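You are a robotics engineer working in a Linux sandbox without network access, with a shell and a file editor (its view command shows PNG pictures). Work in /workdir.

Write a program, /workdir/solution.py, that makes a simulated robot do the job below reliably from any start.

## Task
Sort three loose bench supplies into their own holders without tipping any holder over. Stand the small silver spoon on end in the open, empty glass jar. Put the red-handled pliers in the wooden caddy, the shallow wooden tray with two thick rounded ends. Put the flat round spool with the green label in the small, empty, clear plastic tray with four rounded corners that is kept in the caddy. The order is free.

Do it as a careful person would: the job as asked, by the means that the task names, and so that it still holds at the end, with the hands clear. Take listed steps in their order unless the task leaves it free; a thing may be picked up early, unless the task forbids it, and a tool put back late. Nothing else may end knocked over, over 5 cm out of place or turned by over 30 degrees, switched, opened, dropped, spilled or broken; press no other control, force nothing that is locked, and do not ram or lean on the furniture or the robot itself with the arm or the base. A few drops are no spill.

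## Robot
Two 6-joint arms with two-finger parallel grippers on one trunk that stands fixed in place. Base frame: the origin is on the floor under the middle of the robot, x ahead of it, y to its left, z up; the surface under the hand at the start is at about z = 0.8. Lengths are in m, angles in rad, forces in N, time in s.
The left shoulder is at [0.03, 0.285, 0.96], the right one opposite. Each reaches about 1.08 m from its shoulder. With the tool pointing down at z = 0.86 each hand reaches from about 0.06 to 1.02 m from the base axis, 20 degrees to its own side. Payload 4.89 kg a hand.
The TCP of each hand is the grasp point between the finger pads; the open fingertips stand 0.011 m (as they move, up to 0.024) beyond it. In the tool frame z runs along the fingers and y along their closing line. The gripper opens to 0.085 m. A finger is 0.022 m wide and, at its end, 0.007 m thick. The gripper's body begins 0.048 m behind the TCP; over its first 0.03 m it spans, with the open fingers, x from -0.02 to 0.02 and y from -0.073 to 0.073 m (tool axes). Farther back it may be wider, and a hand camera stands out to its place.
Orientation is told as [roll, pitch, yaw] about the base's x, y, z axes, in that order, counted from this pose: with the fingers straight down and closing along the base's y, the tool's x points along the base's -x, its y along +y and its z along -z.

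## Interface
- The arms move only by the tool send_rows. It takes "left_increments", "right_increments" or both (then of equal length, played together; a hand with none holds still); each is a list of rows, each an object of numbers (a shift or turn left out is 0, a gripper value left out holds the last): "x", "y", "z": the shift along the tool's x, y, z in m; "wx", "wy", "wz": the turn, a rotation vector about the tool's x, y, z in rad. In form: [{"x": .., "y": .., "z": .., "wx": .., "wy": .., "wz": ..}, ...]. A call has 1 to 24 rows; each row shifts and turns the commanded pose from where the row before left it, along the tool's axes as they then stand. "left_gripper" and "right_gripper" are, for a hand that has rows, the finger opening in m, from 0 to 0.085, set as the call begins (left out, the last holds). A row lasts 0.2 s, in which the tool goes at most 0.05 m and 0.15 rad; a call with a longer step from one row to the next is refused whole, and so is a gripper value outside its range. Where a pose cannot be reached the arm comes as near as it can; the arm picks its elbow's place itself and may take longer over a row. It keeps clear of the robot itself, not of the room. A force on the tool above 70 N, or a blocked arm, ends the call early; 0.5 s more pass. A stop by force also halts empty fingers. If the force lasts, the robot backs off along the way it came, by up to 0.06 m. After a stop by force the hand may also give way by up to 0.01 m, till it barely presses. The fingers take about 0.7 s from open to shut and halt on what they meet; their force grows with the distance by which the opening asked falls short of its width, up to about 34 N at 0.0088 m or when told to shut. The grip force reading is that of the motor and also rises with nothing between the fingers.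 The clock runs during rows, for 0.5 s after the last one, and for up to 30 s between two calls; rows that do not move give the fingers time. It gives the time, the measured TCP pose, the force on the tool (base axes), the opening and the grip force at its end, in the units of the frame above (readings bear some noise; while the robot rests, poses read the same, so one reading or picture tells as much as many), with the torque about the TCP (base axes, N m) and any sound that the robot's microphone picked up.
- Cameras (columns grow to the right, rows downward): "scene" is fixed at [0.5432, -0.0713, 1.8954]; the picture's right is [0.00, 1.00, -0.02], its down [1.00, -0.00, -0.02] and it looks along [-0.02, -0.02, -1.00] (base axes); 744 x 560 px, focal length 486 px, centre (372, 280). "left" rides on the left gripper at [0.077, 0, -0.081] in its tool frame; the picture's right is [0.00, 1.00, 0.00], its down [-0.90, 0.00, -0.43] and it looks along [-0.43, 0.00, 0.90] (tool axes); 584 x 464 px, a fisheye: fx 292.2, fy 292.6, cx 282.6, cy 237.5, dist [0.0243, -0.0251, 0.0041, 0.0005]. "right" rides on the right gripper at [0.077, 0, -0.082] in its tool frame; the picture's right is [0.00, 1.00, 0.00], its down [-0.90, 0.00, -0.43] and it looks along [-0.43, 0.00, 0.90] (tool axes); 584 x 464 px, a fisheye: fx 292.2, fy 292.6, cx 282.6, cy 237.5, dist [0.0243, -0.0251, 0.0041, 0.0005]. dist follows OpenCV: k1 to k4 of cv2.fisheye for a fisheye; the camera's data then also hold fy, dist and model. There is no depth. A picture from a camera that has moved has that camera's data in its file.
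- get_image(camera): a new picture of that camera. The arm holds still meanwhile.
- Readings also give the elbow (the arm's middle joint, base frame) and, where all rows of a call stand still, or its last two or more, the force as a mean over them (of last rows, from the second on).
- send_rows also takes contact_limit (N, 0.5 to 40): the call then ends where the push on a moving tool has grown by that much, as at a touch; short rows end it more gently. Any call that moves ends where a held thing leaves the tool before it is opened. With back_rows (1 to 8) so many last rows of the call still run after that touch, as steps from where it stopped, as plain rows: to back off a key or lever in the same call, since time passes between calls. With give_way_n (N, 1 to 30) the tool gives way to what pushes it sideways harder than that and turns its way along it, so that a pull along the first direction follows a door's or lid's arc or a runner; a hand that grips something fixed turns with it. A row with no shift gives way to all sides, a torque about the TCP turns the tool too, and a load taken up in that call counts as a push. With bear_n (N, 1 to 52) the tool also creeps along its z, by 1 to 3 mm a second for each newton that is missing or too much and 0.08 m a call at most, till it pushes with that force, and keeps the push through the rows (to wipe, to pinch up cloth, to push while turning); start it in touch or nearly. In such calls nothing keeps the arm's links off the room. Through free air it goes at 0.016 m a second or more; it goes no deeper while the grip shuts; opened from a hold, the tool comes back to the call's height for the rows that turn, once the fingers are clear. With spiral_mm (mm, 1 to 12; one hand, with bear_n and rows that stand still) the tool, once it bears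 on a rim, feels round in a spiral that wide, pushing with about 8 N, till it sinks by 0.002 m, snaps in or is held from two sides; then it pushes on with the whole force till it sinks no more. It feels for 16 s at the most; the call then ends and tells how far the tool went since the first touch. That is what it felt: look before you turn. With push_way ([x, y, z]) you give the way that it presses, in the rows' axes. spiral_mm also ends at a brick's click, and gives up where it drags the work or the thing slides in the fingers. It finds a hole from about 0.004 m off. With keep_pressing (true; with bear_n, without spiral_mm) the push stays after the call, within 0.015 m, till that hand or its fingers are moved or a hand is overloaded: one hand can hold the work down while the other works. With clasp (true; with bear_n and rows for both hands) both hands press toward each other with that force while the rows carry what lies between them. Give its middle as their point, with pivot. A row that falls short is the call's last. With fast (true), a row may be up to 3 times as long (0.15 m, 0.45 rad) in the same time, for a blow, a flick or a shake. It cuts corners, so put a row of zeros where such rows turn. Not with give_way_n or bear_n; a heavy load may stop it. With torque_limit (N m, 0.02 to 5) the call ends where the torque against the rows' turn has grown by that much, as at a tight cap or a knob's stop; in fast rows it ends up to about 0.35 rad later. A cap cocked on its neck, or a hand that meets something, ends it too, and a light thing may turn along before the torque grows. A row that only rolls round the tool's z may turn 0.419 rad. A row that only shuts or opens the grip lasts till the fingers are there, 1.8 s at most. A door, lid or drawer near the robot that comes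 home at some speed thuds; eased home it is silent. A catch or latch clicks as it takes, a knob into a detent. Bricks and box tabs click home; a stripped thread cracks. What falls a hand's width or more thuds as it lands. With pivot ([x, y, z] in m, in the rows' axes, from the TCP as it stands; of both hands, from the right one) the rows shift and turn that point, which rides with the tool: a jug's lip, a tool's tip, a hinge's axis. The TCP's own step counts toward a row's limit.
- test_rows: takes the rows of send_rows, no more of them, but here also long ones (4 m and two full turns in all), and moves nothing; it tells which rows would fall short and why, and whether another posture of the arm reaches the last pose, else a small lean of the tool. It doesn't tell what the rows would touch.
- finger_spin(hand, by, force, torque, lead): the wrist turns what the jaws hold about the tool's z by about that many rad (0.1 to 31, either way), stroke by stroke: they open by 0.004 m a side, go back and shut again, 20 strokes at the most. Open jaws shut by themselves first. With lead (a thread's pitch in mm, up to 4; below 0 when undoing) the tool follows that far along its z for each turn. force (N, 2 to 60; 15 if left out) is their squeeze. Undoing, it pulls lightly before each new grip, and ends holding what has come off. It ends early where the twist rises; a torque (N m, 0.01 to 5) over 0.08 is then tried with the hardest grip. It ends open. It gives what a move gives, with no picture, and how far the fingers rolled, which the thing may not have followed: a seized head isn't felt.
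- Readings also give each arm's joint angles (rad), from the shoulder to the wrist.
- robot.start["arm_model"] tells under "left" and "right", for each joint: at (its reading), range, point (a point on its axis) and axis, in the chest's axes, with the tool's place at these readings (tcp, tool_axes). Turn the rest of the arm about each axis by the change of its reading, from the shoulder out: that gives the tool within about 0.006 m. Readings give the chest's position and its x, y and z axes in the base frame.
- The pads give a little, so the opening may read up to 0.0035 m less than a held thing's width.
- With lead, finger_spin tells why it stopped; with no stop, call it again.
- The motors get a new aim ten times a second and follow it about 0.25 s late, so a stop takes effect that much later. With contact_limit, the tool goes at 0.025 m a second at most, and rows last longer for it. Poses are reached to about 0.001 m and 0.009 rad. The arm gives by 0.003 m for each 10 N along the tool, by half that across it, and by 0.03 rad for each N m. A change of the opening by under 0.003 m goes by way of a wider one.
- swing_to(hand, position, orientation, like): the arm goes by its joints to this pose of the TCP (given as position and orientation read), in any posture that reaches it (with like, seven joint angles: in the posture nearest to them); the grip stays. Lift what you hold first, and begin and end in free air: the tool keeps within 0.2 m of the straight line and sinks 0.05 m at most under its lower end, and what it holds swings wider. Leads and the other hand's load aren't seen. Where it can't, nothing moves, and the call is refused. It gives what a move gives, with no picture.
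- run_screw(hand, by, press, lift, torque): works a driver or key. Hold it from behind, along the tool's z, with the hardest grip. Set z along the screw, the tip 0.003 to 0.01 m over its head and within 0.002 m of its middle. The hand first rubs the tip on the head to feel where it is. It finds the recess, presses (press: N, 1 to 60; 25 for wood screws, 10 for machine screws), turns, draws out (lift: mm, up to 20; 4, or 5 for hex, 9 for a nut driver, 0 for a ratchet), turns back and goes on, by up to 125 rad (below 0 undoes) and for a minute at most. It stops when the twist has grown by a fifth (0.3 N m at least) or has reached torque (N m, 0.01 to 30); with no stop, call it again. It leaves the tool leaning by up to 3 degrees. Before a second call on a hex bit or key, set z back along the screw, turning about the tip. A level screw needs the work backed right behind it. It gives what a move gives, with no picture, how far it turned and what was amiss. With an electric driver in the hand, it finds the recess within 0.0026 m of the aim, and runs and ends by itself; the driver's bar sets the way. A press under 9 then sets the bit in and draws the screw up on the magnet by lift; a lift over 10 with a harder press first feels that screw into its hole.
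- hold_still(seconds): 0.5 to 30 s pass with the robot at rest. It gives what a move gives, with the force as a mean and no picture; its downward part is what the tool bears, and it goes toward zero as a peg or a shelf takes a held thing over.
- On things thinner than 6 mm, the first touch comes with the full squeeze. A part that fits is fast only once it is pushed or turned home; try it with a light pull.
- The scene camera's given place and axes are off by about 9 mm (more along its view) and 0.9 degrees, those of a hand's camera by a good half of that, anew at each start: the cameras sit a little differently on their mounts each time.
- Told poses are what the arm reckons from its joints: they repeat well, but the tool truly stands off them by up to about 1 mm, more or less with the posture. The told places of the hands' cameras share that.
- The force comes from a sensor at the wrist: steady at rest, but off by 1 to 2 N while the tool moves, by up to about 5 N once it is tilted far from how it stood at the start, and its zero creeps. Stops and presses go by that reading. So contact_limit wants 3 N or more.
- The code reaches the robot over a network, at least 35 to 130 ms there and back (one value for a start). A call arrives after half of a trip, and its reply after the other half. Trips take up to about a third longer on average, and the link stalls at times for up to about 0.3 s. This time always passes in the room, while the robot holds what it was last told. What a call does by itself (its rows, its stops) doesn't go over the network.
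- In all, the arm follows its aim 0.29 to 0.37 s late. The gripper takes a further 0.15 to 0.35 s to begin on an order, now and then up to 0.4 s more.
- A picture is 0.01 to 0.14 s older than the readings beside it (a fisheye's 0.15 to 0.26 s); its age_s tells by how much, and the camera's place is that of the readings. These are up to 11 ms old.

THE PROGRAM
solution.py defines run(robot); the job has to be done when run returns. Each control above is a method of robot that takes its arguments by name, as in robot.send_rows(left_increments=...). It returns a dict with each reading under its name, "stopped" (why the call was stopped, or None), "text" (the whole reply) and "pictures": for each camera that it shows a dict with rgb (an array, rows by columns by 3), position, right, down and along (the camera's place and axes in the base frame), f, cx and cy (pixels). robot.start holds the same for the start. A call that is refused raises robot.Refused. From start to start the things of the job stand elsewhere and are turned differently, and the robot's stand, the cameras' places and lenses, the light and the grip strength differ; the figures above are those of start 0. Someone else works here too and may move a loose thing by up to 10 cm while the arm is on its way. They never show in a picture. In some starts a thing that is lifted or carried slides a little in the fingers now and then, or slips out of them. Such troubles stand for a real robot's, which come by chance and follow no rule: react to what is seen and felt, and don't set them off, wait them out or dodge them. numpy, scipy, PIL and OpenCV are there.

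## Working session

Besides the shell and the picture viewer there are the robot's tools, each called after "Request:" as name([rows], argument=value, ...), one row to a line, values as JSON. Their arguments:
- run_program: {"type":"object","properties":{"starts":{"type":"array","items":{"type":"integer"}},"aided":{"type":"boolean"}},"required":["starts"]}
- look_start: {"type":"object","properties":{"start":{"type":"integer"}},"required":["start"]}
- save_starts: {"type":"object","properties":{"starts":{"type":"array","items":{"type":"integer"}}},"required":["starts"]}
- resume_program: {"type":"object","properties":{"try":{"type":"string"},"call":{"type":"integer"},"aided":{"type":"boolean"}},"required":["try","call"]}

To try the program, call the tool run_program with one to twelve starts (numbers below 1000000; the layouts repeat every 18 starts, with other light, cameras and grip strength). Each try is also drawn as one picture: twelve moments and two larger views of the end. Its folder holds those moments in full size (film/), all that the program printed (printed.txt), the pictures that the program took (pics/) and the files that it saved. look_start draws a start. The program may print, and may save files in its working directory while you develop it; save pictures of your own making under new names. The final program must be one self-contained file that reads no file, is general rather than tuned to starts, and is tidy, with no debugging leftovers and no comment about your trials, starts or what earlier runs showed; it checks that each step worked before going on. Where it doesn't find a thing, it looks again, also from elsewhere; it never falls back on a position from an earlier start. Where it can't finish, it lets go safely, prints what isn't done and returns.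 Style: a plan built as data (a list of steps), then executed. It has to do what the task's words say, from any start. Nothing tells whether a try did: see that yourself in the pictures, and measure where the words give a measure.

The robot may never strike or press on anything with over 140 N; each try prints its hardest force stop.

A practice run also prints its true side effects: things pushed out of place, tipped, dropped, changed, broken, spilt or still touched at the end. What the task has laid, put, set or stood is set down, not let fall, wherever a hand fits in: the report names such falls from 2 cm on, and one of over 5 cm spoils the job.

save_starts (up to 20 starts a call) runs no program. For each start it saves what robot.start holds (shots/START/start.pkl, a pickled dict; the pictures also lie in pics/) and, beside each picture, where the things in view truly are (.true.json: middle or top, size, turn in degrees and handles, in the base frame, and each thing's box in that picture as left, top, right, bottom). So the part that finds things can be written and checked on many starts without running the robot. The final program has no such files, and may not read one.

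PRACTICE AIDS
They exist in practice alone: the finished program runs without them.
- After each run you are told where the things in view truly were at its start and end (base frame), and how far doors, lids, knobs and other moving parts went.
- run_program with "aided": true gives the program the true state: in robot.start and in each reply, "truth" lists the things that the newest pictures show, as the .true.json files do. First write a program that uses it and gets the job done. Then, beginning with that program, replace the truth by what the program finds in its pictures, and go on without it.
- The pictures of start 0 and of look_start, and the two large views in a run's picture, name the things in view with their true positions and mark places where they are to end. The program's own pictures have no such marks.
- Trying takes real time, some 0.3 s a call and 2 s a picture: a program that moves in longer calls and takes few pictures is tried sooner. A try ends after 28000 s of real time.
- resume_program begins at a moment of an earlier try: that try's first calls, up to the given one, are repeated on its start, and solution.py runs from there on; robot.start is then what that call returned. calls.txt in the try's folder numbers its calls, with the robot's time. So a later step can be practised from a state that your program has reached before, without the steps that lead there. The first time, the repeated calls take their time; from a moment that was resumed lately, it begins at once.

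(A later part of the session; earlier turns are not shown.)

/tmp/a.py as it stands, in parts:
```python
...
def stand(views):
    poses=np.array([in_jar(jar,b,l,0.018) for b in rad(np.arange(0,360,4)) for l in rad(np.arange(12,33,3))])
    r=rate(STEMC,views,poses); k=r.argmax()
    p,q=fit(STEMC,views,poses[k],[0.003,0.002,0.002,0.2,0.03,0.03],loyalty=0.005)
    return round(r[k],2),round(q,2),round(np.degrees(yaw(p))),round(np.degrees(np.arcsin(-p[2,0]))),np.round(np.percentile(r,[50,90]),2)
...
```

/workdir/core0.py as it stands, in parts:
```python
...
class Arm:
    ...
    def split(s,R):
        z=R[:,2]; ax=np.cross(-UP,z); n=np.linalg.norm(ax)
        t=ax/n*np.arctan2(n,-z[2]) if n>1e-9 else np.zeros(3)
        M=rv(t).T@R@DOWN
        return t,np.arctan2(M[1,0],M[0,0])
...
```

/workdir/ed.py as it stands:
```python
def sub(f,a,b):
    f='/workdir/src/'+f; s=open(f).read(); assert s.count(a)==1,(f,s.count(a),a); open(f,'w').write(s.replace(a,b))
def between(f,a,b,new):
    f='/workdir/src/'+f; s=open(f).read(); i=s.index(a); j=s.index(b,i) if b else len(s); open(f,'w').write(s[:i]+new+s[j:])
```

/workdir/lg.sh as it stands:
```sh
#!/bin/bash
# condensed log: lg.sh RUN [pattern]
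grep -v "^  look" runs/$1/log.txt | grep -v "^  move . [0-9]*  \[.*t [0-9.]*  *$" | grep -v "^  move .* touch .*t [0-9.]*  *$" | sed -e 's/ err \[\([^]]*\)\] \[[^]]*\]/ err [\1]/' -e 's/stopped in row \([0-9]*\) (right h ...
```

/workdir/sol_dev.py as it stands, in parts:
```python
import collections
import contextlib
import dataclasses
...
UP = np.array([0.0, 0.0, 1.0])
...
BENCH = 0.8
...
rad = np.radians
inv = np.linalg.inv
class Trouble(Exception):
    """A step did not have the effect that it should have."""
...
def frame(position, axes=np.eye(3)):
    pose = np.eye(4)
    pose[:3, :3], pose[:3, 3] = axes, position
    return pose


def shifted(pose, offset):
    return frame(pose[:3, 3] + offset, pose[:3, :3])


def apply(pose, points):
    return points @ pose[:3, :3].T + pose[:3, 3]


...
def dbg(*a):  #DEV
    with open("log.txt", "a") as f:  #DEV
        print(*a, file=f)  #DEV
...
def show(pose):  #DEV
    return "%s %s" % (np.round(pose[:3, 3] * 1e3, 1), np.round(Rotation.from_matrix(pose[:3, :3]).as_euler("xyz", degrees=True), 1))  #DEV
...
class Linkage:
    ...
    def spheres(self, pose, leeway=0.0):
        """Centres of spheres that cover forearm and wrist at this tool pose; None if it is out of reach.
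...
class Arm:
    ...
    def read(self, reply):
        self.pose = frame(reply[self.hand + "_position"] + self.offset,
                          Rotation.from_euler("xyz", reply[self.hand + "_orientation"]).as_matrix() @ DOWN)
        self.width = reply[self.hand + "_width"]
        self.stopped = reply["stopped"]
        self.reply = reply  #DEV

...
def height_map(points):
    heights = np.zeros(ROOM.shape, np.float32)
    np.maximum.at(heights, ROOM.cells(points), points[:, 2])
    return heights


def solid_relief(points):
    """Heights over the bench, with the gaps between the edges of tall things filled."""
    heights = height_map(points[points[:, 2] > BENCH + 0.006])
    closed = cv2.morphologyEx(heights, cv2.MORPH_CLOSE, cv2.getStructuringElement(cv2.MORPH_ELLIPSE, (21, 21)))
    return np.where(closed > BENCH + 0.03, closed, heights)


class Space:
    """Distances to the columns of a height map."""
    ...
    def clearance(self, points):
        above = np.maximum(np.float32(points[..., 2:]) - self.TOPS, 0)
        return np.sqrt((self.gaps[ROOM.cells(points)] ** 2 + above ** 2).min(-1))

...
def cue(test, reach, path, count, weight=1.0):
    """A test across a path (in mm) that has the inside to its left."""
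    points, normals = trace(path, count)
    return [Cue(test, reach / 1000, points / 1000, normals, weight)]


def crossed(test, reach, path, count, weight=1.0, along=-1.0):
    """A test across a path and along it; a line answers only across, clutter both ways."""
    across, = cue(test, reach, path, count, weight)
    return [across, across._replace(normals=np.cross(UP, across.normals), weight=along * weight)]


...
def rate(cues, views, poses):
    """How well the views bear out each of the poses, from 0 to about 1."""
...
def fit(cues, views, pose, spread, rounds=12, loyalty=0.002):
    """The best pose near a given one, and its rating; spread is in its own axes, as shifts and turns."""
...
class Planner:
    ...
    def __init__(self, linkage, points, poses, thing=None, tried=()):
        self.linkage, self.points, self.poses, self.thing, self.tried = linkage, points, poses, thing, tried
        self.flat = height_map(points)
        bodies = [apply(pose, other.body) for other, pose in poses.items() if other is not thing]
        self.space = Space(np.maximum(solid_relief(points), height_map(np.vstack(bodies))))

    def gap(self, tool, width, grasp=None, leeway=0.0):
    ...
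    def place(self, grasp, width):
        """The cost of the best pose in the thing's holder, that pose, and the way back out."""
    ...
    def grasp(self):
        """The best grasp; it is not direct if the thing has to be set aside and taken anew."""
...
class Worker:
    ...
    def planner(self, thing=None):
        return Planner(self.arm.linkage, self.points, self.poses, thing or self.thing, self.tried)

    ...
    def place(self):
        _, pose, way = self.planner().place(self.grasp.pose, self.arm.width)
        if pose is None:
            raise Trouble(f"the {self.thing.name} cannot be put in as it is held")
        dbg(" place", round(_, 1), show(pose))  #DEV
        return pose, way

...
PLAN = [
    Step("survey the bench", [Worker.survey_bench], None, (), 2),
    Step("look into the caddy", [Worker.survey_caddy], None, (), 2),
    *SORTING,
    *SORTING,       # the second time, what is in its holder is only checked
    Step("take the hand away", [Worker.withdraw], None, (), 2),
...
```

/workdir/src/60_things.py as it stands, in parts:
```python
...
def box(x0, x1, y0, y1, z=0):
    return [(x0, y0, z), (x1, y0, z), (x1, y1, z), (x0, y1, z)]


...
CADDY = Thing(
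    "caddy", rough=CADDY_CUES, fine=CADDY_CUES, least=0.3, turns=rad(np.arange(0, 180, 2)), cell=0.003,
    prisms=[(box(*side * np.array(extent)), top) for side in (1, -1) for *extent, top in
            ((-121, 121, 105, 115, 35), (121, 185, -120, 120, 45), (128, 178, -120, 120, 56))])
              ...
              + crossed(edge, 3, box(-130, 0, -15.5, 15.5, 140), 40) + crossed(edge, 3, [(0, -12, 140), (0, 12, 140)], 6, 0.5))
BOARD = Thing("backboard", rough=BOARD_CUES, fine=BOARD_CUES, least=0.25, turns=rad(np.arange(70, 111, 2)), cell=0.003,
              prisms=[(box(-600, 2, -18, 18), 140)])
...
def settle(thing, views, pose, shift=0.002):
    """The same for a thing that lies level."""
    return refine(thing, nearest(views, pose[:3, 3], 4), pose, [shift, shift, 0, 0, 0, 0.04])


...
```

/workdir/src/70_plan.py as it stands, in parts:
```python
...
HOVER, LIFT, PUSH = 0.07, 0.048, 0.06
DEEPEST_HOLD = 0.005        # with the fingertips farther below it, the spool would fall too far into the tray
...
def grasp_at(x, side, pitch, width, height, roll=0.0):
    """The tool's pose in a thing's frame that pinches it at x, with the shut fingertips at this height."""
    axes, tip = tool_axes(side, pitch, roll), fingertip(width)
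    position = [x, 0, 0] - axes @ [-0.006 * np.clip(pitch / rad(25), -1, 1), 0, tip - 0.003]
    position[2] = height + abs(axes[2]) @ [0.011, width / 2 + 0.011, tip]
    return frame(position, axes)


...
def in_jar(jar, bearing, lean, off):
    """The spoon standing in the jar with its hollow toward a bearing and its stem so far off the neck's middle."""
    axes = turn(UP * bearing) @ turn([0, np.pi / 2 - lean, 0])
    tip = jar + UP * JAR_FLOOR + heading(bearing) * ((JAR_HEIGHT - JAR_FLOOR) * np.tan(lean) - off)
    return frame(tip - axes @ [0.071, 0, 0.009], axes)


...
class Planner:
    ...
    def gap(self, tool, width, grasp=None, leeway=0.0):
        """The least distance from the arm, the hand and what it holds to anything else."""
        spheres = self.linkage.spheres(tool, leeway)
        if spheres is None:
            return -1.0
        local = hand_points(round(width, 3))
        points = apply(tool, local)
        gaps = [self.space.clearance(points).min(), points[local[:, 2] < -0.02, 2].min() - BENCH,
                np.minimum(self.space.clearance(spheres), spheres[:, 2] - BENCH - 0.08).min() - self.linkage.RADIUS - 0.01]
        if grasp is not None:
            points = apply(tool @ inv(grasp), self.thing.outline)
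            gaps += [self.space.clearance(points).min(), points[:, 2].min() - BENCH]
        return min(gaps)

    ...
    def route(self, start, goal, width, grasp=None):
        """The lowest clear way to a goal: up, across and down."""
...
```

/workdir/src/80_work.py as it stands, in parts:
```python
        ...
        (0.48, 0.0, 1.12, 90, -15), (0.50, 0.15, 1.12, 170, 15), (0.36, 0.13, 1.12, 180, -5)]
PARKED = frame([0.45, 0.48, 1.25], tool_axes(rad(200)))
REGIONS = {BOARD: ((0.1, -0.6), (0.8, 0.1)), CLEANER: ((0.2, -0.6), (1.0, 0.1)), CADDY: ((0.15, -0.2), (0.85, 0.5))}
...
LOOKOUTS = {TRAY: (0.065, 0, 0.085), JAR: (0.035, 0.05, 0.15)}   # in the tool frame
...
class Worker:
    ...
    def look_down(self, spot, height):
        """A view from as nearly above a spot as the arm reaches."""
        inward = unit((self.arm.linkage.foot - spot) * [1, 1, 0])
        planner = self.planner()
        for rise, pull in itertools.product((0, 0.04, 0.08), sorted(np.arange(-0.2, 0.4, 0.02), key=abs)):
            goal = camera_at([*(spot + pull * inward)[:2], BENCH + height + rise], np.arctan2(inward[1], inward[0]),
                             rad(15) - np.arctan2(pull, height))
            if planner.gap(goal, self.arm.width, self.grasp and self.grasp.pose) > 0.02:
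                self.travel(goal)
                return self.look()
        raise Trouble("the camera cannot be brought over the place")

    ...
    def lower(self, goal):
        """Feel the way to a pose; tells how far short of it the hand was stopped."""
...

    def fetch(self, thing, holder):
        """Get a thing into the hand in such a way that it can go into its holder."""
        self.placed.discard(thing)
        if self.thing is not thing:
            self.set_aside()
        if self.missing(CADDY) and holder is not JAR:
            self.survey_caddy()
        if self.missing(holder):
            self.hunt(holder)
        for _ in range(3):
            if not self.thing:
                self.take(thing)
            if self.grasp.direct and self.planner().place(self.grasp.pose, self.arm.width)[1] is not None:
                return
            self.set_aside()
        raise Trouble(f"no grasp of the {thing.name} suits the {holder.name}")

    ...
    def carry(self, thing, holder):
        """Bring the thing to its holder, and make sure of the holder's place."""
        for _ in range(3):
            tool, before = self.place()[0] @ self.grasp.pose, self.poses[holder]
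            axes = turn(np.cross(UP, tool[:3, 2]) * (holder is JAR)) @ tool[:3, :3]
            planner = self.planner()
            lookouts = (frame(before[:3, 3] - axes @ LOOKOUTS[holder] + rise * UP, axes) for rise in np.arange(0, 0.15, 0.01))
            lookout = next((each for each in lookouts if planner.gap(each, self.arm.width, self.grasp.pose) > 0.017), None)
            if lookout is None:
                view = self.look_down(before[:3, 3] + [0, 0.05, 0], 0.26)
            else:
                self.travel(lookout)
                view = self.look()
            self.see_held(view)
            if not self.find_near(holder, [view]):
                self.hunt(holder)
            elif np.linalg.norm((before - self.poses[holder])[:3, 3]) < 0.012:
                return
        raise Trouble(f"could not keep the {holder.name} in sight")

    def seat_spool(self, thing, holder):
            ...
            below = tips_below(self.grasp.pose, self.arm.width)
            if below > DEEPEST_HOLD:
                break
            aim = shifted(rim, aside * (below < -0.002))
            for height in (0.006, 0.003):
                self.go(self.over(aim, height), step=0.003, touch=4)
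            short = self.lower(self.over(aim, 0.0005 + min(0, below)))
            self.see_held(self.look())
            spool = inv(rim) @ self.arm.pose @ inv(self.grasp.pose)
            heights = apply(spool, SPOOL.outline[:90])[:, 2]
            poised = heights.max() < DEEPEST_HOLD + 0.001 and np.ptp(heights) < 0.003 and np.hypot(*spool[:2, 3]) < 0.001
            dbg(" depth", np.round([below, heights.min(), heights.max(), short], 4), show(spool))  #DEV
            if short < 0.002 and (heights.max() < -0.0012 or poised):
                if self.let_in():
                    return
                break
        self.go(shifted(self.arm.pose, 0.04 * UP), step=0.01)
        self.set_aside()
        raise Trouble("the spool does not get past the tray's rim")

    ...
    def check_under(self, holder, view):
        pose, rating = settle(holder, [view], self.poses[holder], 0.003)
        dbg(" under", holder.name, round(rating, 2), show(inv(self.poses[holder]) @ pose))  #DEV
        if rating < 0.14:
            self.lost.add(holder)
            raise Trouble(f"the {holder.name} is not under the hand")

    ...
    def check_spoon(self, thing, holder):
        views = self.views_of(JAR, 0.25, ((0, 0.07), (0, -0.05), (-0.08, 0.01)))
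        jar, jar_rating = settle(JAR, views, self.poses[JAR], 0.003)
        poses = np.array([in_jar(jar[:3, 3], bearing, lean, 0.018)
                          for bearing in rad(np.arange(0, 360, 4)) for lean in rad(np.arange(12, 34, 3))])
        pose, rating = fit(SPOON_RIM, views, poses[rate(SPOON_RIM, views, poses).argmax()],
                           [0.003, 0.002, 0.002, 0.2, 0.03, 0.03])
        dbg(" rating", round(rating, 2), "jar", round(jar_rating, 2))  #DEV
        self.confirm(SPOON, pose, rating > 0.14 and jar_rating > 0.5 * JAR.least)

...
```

Request:
run_program(starts=[42,43], aided=true)

```text
start 42: the program ran to its end; ended at 198 s after 108 calls; force stops 0; side effects: none; picture: runs/015_start42/film.png
truly, at the start (base frame, m): bead spoon middle [0.48, -0.1, 0.807], turned 90.0 degrees; empty bead jar middle [0.646, -0.158, 0.839], turned 33.0 degrees; pliers middle [0.966, -0.103, 0.808], turned 146.0 degrees; wooden caddy middle [0.571, 0.176, 0.828], turned 83.0 degrees; stretch cord spool middle [0.554, -0.146, 0.806], turned -100.0 degrees; clear spool tray middle [0.623, 0.088, 0.812], turned 83.0 degrees; ultrasonic cleaner plug middle [0.458, -0.25, 0.885], turned 90.0 degrees; cleaner lid middle [0.731, -0.3, 0.916], turned to -0.0 degrees (shut 0.0, open 100.0); spool plug middle [0.539, 0.135, 0.811], turned 90.0 degrees; beading wire spool middle [0.591, 0.159, 0.812], turned 32.0 degrees; clear thread spool middle [0.547, 0.088, 0.81], turned 90.0 degrees; glue carton middle [0.651, 0.215, 0.818], turned 83.0 degrees; bead reamer middle [0.616, 0.237, 0.81], turned 82.0 degrees; tweezer leg middle [0.567, 0.267, 0.809], turned to -0.0 degrees (shut 0.0, open 2.0); steel tweezers middle [0.572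, 0.268, 0.806], turned 16.0 degrees; needle case cap middle [0.679, 0.012, 0.818], turned 83.0 degrees
truly, at the end (base frame, m): bead spoon middle [0.48, -0.1, 0.807], turned 90.0 degrees; empty bead jar middle [0.646, -0.158, 0.839], turned 33.0 degrees; pliers middle [0.512, 0.201, 0.813], turned -96.0 degrees; wooden caddy middle [0.571, 0.176, 0.828], turned 83.0 degrees; stretch cord spool middle [0.554, -0.146, 0.806], turned -100.0 degrees; clear spool tray middle [0.623, 0.088, 0.812], turned 83.0 degrees; ultrasonic cleaner plug middle [0.458, -0.25, 0.885], turned 90.0 degrees; cleaner lid middle [0.731, -0.3, 0.916], turned to -0.0 degrees (shut 0.0, open 100.0); ultrasonic cleaner cord middle [0.546, -0.278, 0.811]; needle case cap middle [0.679, 0.012, 0.818], turned 83.0 degrees; ultrasonic cleaner middle [0.747, -0.3, 0.855], turned 90.0 degrees; clear thread spool middle [0.547, 0.088, 0.81], turned 90.0 degrees; cleaner start key middle [0.831, -0.3, 0.854], slid to -0.0 (shut 0.0, open 0.002); spool plug middle [0.539, 0.135, 0.811], turned 90.0 degrees; UV resin lamp plug middle [0.458, 0.66, 0.885], turned 90.0 degrees; beading wire spool middle [0.591, 0.159, 0.812], turned 32.0 degrees
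truly, parts that move: cleaner lid turns from 0 (shut) to 100 (open) degrees: -0 at the start, -0 to -0 on the way, -0 at the end; tweezer leg turns from 0 (shut) to 2 (open) degrees: -0 at the start, -0 to 0.5 on the way, 0 at the end; cleaner start key slides from 0 (shut) to 2 (open) mm: -0 at the start, -0 to -0 on the way, -0 at the end

start 43: the program ran to its end; ended at 210 s after 110 calls; force stops 0; side effects: none; picture: runs/015_start43/film.png
truly, at the start (base frame, m): bead spoon middle [0.444, -0.172, 0.807], turned 162.0 degrees; empty bead jar middle [0.57, -0.136, 0.839], turned -161.0 degrees; pliers middle [0.964, -0.155, 0.808], turned 139.0 degrees; wooden caddy middle [0.521, 0.126, 0.828], turned 83.0 degrees; stretch cord spool middle [0.739, -0.186, 0.806], turned -40.0 degrees; clear spool tray middle [0.573, 0.038, 0.812], turned 83.0 degrees; ultrasonic cleaner plug middle [0.408, -0.3, 0.885], turned 90.0 degrees; cleaner lid middle [0.681, -0.35, 0.916], turned to -0.0 degrees (shut 0.0, open 100.0); glue carton middle [0.601, 0.165, 0.818], turned 83.0 degrees; tweezer leg middle [0.517, 0.217, 0.809], turned to -0.0 degrees (shut 0.0, open 2.0); bead reamer middle [0.566, 0.187, 0.81], turned 82.0 degrees; steel tweezers middle [0.522, 0.218, 0.806], turned 16.0 degrees; ultrasonic cleaner cord middle [0.496, -0.328, 0.811]; beading wire spool middle [0.541, 0.109, 0.812], turned 32.0 degrees; spool plug middle [0.489, 0.085, 0.811], turned 90.0 degrees; marked zip packet middle [0.694, 0.231, 0.817], turned 136.0 degrees
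truly, at the end (base frame, m): bead spoon middle [0.444, -0.172, 0.807], turned 162.0 degrees; empty bead jar middle [0.57, -0.136, 0.839], turned -161.0 degrees; pliers middle [0.463, 0.15, 0.813], turned -97.0 degrees; wooden caddy middle [0.521, 0.126, 0.828], turned 83.0 degrees; stretch cord spool middle [0.739, -0.186, 0.806], turned -40.0 degrees; clear spool tray middle [0.573, 0.038, 0.812], turned 83.0 degrees; ultrasonic cleaner plug middle [0.408, -0.3, 0.885], turned 90.0 degrees; cleaner lid middle [0.681, -0.35, 0.916], turned to -0.0 degrees (shut 0.0, open 100.0); needle case cap middle [0.629, -0.038, 0.818], turned 83.0 degrees; ultrasonic cleaner cord middle [0.496, -0.328, 0.811]; clear thread spool middle [0.497, 0.038, 0.81], turned 90.0 degrees; ultrasonic cleaner middle [0.697, -0.35, 0.855], turned 90.0 degrees; spool plug middle [0.489, 0.085, 0.811], turned 90.0 degrees; beading wire spool middle [0.541, 0.109, 0.812], turned 32.0 degrees; UV resin lamp plug middle [0.408, 0.61, 0.885], turned 90.0 degrees; cleaner start key middle [0.781, -0.35, 0.854], slid to -0.0 (shut 0.0, open 0.002)
truly, parts that move: cleaner lid turns from 0 (shut) to 100 (open) degrees: -0 at the start, -0 to -0 on the way, -0 at the end; tweezer leg turns from 0 (shut) to 2 (open) degrees: -0 at the start, -0 to 0.6 on the way, 0 at the end; cleaner start key slides from 0 (shut) to 2 (open) mm: -0 at the start, -0 to -0 on the way, -0 at the end
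```

```bash
cd /workdir; cp sol_dev.py solution.py; for s in 42 43; do echo "--- $s"; ./lg.sh 015_start$s | grep -A3 '^ push' | grep -v '^--' | cut -c1-140; done
```

```text
--- 42
 push [962.7 -64.7 828.9] [180 -18 -0.] [897.8 -104.3 828.9] [180 -18 -0.]
 TRUE pliers (0.951, -0.108, 0.808) -166.0 1 (0.798, 0.817) in tool [18 7 167.]
 propped []
 find pliers 2 [(0.54, '[955.7 -115.4 800.] [0 0 -166.6]')] [0.54, 0.23, 0.21, 0.2] moved 78.9
--- 43
 push [1053.1 -230.6 829.] [180 -28 20.] [996.5 -179.9 829.] [180 -28 20.]
 TRUE pliers (0.946, -0.141, 0.808) 152.0 1 (0.798, 0.817) in tool [15 26 167.]
 propped []
 find pliers 2 [(0.53, '[943.7 -149.7 800.] [0 0 150.8]')] [0.53, 0.23, 0.2, 0.2] moved 34.5
```

```bash
cd /workdir; head -5 src/10_head.py; cat > /tmp/e4.py <<'E'
import sys; sys.path.insert(0,'/workdir')
from ed import *
sub('10_head.py','import collections\n','''"""Sorts a spool, pliers and a spoon into their holders on a beading bench.

The right hand first carries its camera over the bench. From these views the program calibrates the camera,
maps what stands in the way, and finds each thing by fitting a model of its shape. PLAN, at the end of the file,
lists the steps. Each action is checked by sight or by touch, and a step that fails is begun again.
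"""
import collections
''')
sub('70_plan.py','''        self.space = Space(np.maximum(solid_relief(points), height_map(np.vstack(bodies))))
''','''        self.space = Space(np.maximum(solid_relief(points), height_map(np.vstack([np.zeros((0, 3)), *bodies]))))
''')
sub('80_work.py','''        _, pose, way = self.planner().place(self.grasp.pose, self.arm.width)
''','''        pose, way = self.planner().place(self.grasp.pose, self.arm.width)[1:]
''')
sub('80_work.py','dbg(" place", round(_, 1), show(pose))','dbg(" place", show(pose))')
E
python /tmp/e4.py; cat > final.sh <<'E'
#!/bin/bash
cd /workdir; ./build.sh
python - <<'P'
import re
s=''.join(l for l in open('sol_dev.py') if '#DEV' not in l)
s=re.sub(r'\n{4,}','\n\n\n',s)
s=re.sub(r'\n+(# -{20,})',r'\n\n\n\1',s)
open('sol_final.py','w').write(s.rstrip()+'\n')
P
E
chmod +x final.sh; ./final.sh; wc sol_final.py; grep -n "dbg\|dump\|DEV\|truth\|open(" sol_final.py; awk 'length>124{print FILENAME":"FNR": "length}' sol_final.py; python - <<'E'
import ast,re
s=open('/workdir/sol_final.py').read(); t=ast.parse(s)
names=set()
for n in ast.walk(t):
    if isinstance(n,(ast.FunctionDef,ast.ClassDef)): names.add(n.name)
    if isinstance(n,ast.Name) and isinstance(n.ctx,ast.Store): names.add(n.id)
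    if isinstance(n,ast.Attribute) and isinstance(n.ctx,ast.Store): names.add(n.attr)
    if isinstance(n,ast.alias): names.add((n.asname or n.name).split('.')[-1])
print([n for n in names if len(re.findall(r'\b'+n+r'\b',s))<2])
for f in ast.walk(t):
    if isinstance(f,ast.FunctionDef):
        st={n.id for n in ast.walk(f) if isinstance(n,ast.Name) and isinstance(n.ctx,ast.Store)}|{a.arg for a in f.args.args}
        ld={n.id for n in ast.walk(f) if isinstance(n,ast.Name) and isinstance(n.ctx,ast.Load)}
        if st-ld-{'_','self','b'}: print(f.name,st-ld)
E
```

```text
import collections
import contextlib
import dataclasses
import functools
import itertools
 1594  9187 76984 sol_final.py
sol_final.py:724: 127
sol_final.py:751: 125
sol_final.py:802: 126
sol_final.py:1038: 128
sol_final.py:1279: 126
sol_final.py:1391: 126
[]
carry {'_', 'thing'}
seat_spool {'thing', 'holder'}
check_under {'pose'}
lay_pliers {'thing', 'holder'}
stand_spoon {'thing', 'holder'}
check_spool {'thing', 'holder'}
check_pliers {'thing', 'holder'}
check_spoon {'thing', 'holder'}
```

```bash
cd /workdir; awk 'length>120 && !/#DEV/{print FILENAME":"FNR": "$0}' src/*.py
```

```text
src/60_things.py:117: BOARD_CUES = (cue(yellower, 4, box(-130, 0, -15.5, 15.5, 140), 40) + cue(yellower, 6, [(0, -12, 140), (0, 12, 140)], 6, 0.5)
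src/60_things.py:118:               + crossed(edge, 3, box(-130, 0, -15.5, 15.5, 140), 40) + crossed(edge, 3, [(0, -12, 140), (0, 12, 140)], 6, 0.5))
src/60_things.py:145:     pose, rating = fit(thing.fine, views, spins[rate(thing.fine, views, spins).argmax()], spread / 2 + [0, 0, 0, 0, 0, 0.02])
src/70_plan.py:27:     for side, pitch, (opening, cost) in itertools.product(range(0, 360, 10), (0, -15, 15, -30, 30), ((0.083, 0), (0.072, 2))):
src/70_plan.py:115:                 np.minimum(self.space.clearance(spheres), spheres[:, 2] - BENCH - 0.08).min() - self.linkage.RADIUS - 0.01]
src/70_plan.py:178:             costs = ((np.maximum(0.012 - gaps.min(1), 0) / 0.006) ** 2 + (np.maximum(0.014 - walls[inside], 0) / 0.004) ** 2
src/70_plan.py:264:                 first, last = (shifted(grasp_at(0, side, pitch, 0, 0.002), point + run * way) for run in (-0.028, PUSH - 0.012))
src/80_work.py:80:             taken = [apply(self.poses[other], other.body[::9])[:, :2] for other in (SPOOL, PLIERS) if other in self.poses]
src/80_work.py:115:             for height, offsets in ((0.24, ((0, 0), (0.04, 0.06))), (0.28, ((0.11, -0.07), (-0.09, -0.06), (-0.04, 0.12)))):
src/80_work.py:150:         return points[(cKDTree(body[:, :2]).query(points[:, :2])[0] > 0.012) | (points[:, 2] > body[:, 2].max() + 0.015)]
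src/80_work.py:193:         corners = self.planner().route(self.arm.pose, goal, max(width or 0, self.arm.width), self.grasp and self.grasp.pose)
src/80_work.py:246:         spots = apply(self.poses[CADDY], np.array([(-0.09, -0.03, 0), (-0.035, 0.03, 0), (0.025, -0.03, 0), (0.08, 0.03, 0)]))
src/80_work.py:365:             lookouts = (frame(before[:3, 3] - axes @ LOOKOUTS[holder] + rise * UP, axes) for rise in np.arange(0, 0.15, 0.01))
src/80_work.py:366:             lookout = next((each for each in lookouts if planner.gap(each, self.arm.width, self.grasp.pose) > 0.017), None)
src/80_work.py:401:             poised = heights.max() < DEEPEST_HOLD + 0.001 and np.ptp(heights) < 0.003 and np.hypot(*spool[:2, 3]) < 0.001
src/80_work.py:428:         return pose, rating > SPOOL.least and np.hypot(*off[:2]) < 0.007 and off[2] < 0.005 and pose[2, 2] > np.cos(rad(6))
```

```bash
cd /workdir; cat > /tmp/e5.py <<'E'
import sys; sys.path.insert(0,'/workdir')
from ed import *
f='60_things.py'
between(f,'BOARD_CUES = ','BOARD = Thing','''BOARD_TOP, BOARD_END = box(-130, 0, -15.5, 15.5, 140), [(0, -12, 140), (0, 12, 140)]
BOARD_CUES = (cue(yellower, 4, BOARD_TOP, 40) + cue(yellower, 6, BOARD_END, 6, 0.5)
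              + crossed(edge, 3, BOARD_TOP, 40) + crossed(edge, 3, BOARD_END, 6, 0.5))
''')
sub(f,'''    pose, rating = fit(thing.fine, views, spins[rate(thing.fine, views, spins).argmax()], spread / 2 + [0, 0, 0, 0, 0, 0.02])
''','''    pose = spins[rate(thing.fine, views, spins).argmax()]
    pose, rating = fit(thing.fine, views, pose, spread / 2 + [0, 0, 0, 0, 0, 0.02])
''')
f='70_plan.py'
sub(f,'''    for side, pitch, (opening, cost) in itertools.product(range(0, 360, 10), (0, -15, 15, -30, 30), ((0.083, 0), (0.072, 2))):
''','''    for side, pitch, (opening, cost) in itertools.product(
            range(0, 360, 10), (0, -15, 15, -30, 30), ((0.083, 0), (0.072, 2))):
''')
sub(f,'''        gaps = [self.space.clearance(points).min(), points[local[:, 2] < -0.02, 2].min() - BENCH,
                np.minimum(self.space.clearance(spheres), spheres[:, 2] - BENCH - 0.08).min() - self.linkage.RADIUS - 0.01]
''','''        links = np.minimum(self.space.clearance(spheres), spheres[:, 2] - BENCH - 0.08) - self.linkage.RADIUS - 0.01
        gaps = [links.min(), self.space.clearance(points).min(), points[local[:, 2] < -0.02, 2].min() - BENCH]
''')
sub(f,'''            costs = ((np.maximum(0.012 - gaps.min(1), 0) / 0.006) ** 2 + (np.maximum(0.014 - walls[inside], 0) / 0.004) ** 2
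''','''            costs = ((np.maximum(0.012 - gaps.min(1), 0) / 0.006) ** 2
                     + (np.maximum(0.014 - walls[inside], 0) / 0.004) ** 2
''')
sub(f,'''                first, last = (shifted(grasp_at(0, side, pitch, 0, 0.002), point + run * way) for run in (-0.028, PUSH - 0.012))
''','''                tool = shifted(grasp_at(0, side, pitch, 0, 0.002), point)
                first, last = shifted(tool, -0.028 * way), shifted(tool, (PUSH - 0.012) * way)
''')
f='80_work.py'
sub(f,'''            taken = [apply(self.poses[other], other.body[::9])[:, :2] for other in (SPOOL, PLIERS) if other in self.poses]
''','''            taken = [apply(self.poses[other], other.body[::9])[:, :2]
                     for other in (SPOOL, PLIERS) if other in self.poses]
''')
sub(f,'''            for height, offsets in ((0.24, ((0, 0), (0.04, 0.06))), (0.28, ((0.11, -0.07), (-0.09, -0.06), (-0.04, 0.12)))):
''','''            for height, offsets in NEARBY_VIEWS:
''')
sub(f,'''PARKED = frame''','''NEARBY_VIEWS = [(0.24, [(0, 0), (0.04, 0.06)]), (0.28, [(0.11, -0.07), (-0.09, -0.06), (-0.04, 0.12)])]
CADDY_VIEWS = np.array([(-0.09, -0.03, 0), (-0.035, 0.03, 0), (0.025, -0.03, 0), (0.08, 0.03, 0)])
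PARKED = frame''')
sub(f,'''        return points[(cKDTree(body[:, :2]).query(points[:, :2])[0] > 0.012) | (points[:, 2] > body[:, 2].max() + 0.015)]
''','''        beside = cKDTree(body[:, :2]).query(points[:, :2])[0] > 0.012
        return points[beside | (points[:, 2] > body[:, 2].max() + 0.015)]
''')
sub(f,'''        corners = self.planner().route(self.arm.pose, goal, max(width or 0, self.arm.width), self.grasp and self.grasp.pose)
''','''        widest = max(width or 0, self.arm.width)
        corners = self.planner().route(self.arm.pose, goal, widest, self.grasp and self.grasp.pose)
''')
sub(f,'''        spots = apply(self.poses[CADDY], np.array([(-0.09, -0.03, 0), (-0.035, 0.03, 0), (0.025, -0.03, 0), (0.08, 0.03, 0)]))
        views = [self.look_down(spot, 0.25) for spot in spots]
''','''        views = [self.look_down(spot, 0.25) for spot in apply(self.poses[CADDY], CADDY_VIEWS)]
''')
sub(f,'''            planner = self.planner()
            lookouts = (frame(before[:3, 3] - axes @ LOOKOUTS[holder] + rise * UP, axes) for rise in np.arange(0, 0.15, 0.01))
            lookout = next((each for each in lookouts if planner.gap(each, self.arm.width, self.grasp.pose) > 0.017), None)
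''','''            lowest, gap = frame(before[:3, 3] - axes @ LOOKOUTS[holder], axes), self.planner().gap
            lookouts = (shifted(lowest, rise * UP) for rise in np.arange(0, 0.15, 0.01))
            lookout = next((each for each in lookouts if gap(each, self.arm.width, self.grasp.pose) > 0.017), None)
''')
sub(f,'''        raise Trouble(f"could not keep the {holder.name} in sight")''','''        raise Trouble(f"could not keep the {holder.name} in sight while carrying the {thing.name}")''')
sub(f,'''            poised = heights.max() < DEEPEST_HOLD + 0.001 and np.ptp(heights) < 0.003 and np.hypot(*spool[:2, 3]) < 0.001
''','''            true = np.ptp(heights) < 0.003 and np.hypot(*spool[:2, 3]) < 0.001
''')
sub(f,'''(heights.max() < -0.0012 or poised):''','''heights.max() < (DEEPEST_HOLD + 0.001 if true else -0.0012):''')
sub(f,'true = np.ptp','aligned = np.ptp'); sub(f,'if true else','if aligned else')
sub(f,'''        return pose, rating > SPOOL.least and np.hypot(*off[:2]) < 0.007 and off[2] < 0.005 and pose[2, 2] > np.cos(rad(6))
''','''        seated = np.hypot(*off[:2]) < 0.007 and off[2] < 0.005 and pose[2, 2] > np.cos(rad(6))
        return pose, seated and rating > SPOOL.least
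''')
sub(f,'''        pose, rating = settle(holder, [view], self.poses[holder], 0.003)
        dbg(" under", holder.name, round(rating, 2), show(inv(self.poses[holder]) @ pose))  #DEV
''','''        rating = settle(holder, [view], self.poses[holder], 0.003)[1]
        dbg(" under", holder.name, round(rating, 2))  #DEV
''')
# use the arguments that the plan passes
import re
s=open('/workdir/src/'+f).read()
for name,a,b in (('seat_spool','SPOOL','TRAY'),('lay_pliers','PLIERS','CADDY'),('stand_spoon','SPOON','JAR'),('check_spool','SPOOL','TRAY'),('check_pliers','PLIERS','CADDY'),('check_spoon','SPOON','JAR')):
    i=s.index('    def %s('%name); j=s.index('\n    def ',i)
    body=s[i:j].replace('thing, holder','%s, %s'%(a.lower(),b.lower()))
    if name=='seat_spool':
        body=body.replace('spool = inv(rim)','held = inv(rim)').replace('apply(spool,','apply(held,').replace('*spool[:2, 3]','*held[:2, 3]').replace('show(spool)','show(held)')
    if name=='check_spoon':
        body=body.replace('jar, jar_rating =','stand, jar_rating =').replace('in_jar(jar[:3, 3]','in_jar(stand[:3, 3]')
    body=re.sub(r'\b%s\b'%a,a.lower(),body); body=re.sub(r'\b%s\b'%b,b.lower(),body)
    s=s[:i]+body+s[j:]
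open('/workdir/src/'+f,'w').write(s)
E
python /tmp/e5.py; ./final.sh; sed -n '/    def seat_spool/,/    def regain/p' sol_final.py; awk 'length>120{print FILENAME":"FNR": "length}' sol_final.py
```

```text
    def seat_spool(self, spool, tray):
        """Let the spool into the tray until the fingertips are at its rim, and let go."""
        pose = self.place()[0]
        self.placed.add(spool)
        self.travel(pose @ self.grasp.pose)
        rim = frame(self.poses[tray][:3, 3] + TRAY_HEIGHT * UP, pose[:3, :3])
        self.go(self.over(rim, 0.022), step=0.008)
        for aside in np.array(SEAT_SEARCH) @ self.poses[tray][:3, :2].T:
            self.go(self.over(shifted(rim, aside), 0.011), step=0.005, touch=4)
            view = self.look()
            self.see_held(view)
            self.check_under(tray, view)
            below = tips_below(self.grasp.pose, self.arm.width)
            if below > DEEPEST_HOLD:
                break
            aim = shifted(rim, aside * (below < -0.002))
            for height in (0.006, 0.003):
                self.go(self.over(aim, height), step=0.003, touch=4)
            short = self.lower(self.over(aim, 0.0005 + min(0, below)))
            self.see_held(self.look())
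            held = inv(rim) @ self.arm.pose @ inv(self.grasp.pose)
            heights = apply(held, spool.outline[:90])[:, 2]
            aligned = np.ptp(heights) < 0.003 and np.hypot(*held[:2, 3]) < 0.001
            if short < 0.002 and heights.max() < (DEEPEST_HOLD + 0.001 if aligned else -0.0012):
                if self.let_in():
                    return
                break
        self.go(shifted(self.arm.pose, 0.04 * UP), step=0.01)
        self.set_aside()
        raise Trouble("the spool does not get past the tray's rim")

    def let_in(self):
        """Open the fingers over the tray, but take the spool again if it stays on the rim; tells whether it is gone."""
        width = self.arm.width
        self.arm.grip(width + 0.0045)
        if not self.spool_in_tray([self.look()])[1]:
            self.arm.grip(width - 0.009)
            if self.arm.width > width - 0.004:
                return False
        self.leave()
        return True

    def spool_in_tray(self, views):
        """The spool's pose, and whether it lies on the tray's floor."""
        seat = frame(self.poses[TRAY][:3, 3] + 0.001 * UP)
        pose, rating = refine(SPOOL, views, seat, [0.003, 0.003, 0.003, 0.06, 0.06, 0])
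        off = (pose - seat)[:3, 3]
        seated = np.hypot(*off[:2]) < 0.007 and off[2] < 0.005 and pose[2, 2] > np.cos(rad(6))
        return pose, seated and rating > SPOOL.least

    def check_under(self, holder, view):
        rating = settle(holder, [view], self.poses[holder], 0.003)[1]
        if rating < 0.14:
            self.lost.add(holder)
            raise Trouble(f"the {holder.name} is not under the hand")

    def hover(self, holder):
        """Come to the mouth of the holder; gives the pose in which the thing is to rest."""
        for _ in range(4):
            pose, way = self.place()
            self.travel(shifted(pose, way) @ self.grasp.pose)
            view = self.look()
            self.check_under(holder, view)
            if self.see_held(view) < 0.004:
                self.go(shifted(pose, way) @ self.grasp.pose, step=0.01)
                return pose
        raise Trouble(f"the fingers keep letting the {self.thing.name} slide")

    def lay_pliers(self, pliers, caddy):
        pose = self.hover(caddy)
        top = self.arm.pose
        self.placed.add(pliers)
        if self.lower(self.over(pose, -0.008)) > 0.018:
            self.tried.append(self.arm.pose)
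            self.go(top, step=0.015)
            raise Trouble("the pliers do not get down to the caddy's floor")
        self.release(0.01)

    def stand_spoon(self, spoon, jar):
        self.placed.add(spoon)
        pose = self.hover(jar)
        top = self.arm.pose
        if self.lower(shifted(pose, -0.004 * UP) @ self.grasp.pose) > 0.014:
            self.go(top, step=0.015)
            self.lost.add(jar)
            raise Trouble("the spoon does not get down to the jar's floor")
        self.release(0.012)
        self.poses[spoon] = pose

    def confirm(self, thing, pose, right):
        """Take note of what a check has found."""
        if not right:
            self.placed.discard(thing)
            self.lost.add(thing)
            raise Trouble(f"no {thing.name} seen in the holder")
        self.lost.discard(thing)
        self.poses[thing] = pose

    def views_of(self, thing, height, offsets=((0, 0), (-0.05, 0.04))):
        return [self.look_down(self.poses[thing][:3, 3] + [*offset, 0], height) for offset in offsets]

    def check_spool(self, spool, tray):
        views = self.views_of(tray, 0.2)
        self.poses[tray] = settle(tray, views, self.poses[tray])[0]
        self.confirm(spool, *self.spool_in_tray(views))

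    def check_pliers(self, pliers, caddy):
        pose = shifted(self.poses[pliers], UP * (CADDY_FLOOR - self.poses[pliers][2, 3]))
        pose, rating = refine(pliers, self.views_of(pliers, 0.24), pose, [0.005, 0.005, 0.002, 0.04, 0.04, 0.08])
        inside = (abs(apply(inv(self.poses[caddy]) @ pose, pliers.outline)[:, :2]) < CADDY_INSIDE + 0.006).all()
        self.confirm(pliers, pose, rating > 0.7 * pliers.least and inside and pose[2, 3] < CADDY_FLOOR + 0.016)

    def check_spoon(self, spoon, jar):
        views = self.views_of(jar, 0.25, ((0, 0.07), (0, -0.05), (-0.08, 0.01)))
        stand, jar_rating = settle(jar, views, self.poses[jar], 0.003)
        poses = np.array([in_jar(stand[:3, 3], bearing, lean, 0.018)
                          for bearing in rad(np.arange(0, 360, 4)) for lean in rad(np.arange(12, 34, 3))])
        pose, rating = fit(SPOON_RIM, views, poses[rate(SPOON_RIM, views, poses).argmax()],
                           [0.003, 0.002, 0.002, 0.2, 0.03, 0.03])
        self.confirm(spoon, pose, rating > 0.14 and jar_rating > 0.5 * jar.least)

    def regain(self):
```

```bash
cd /workdir; cp sol_dev.py solution.py; python -c "import solution"
```

```text
(no output)
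```

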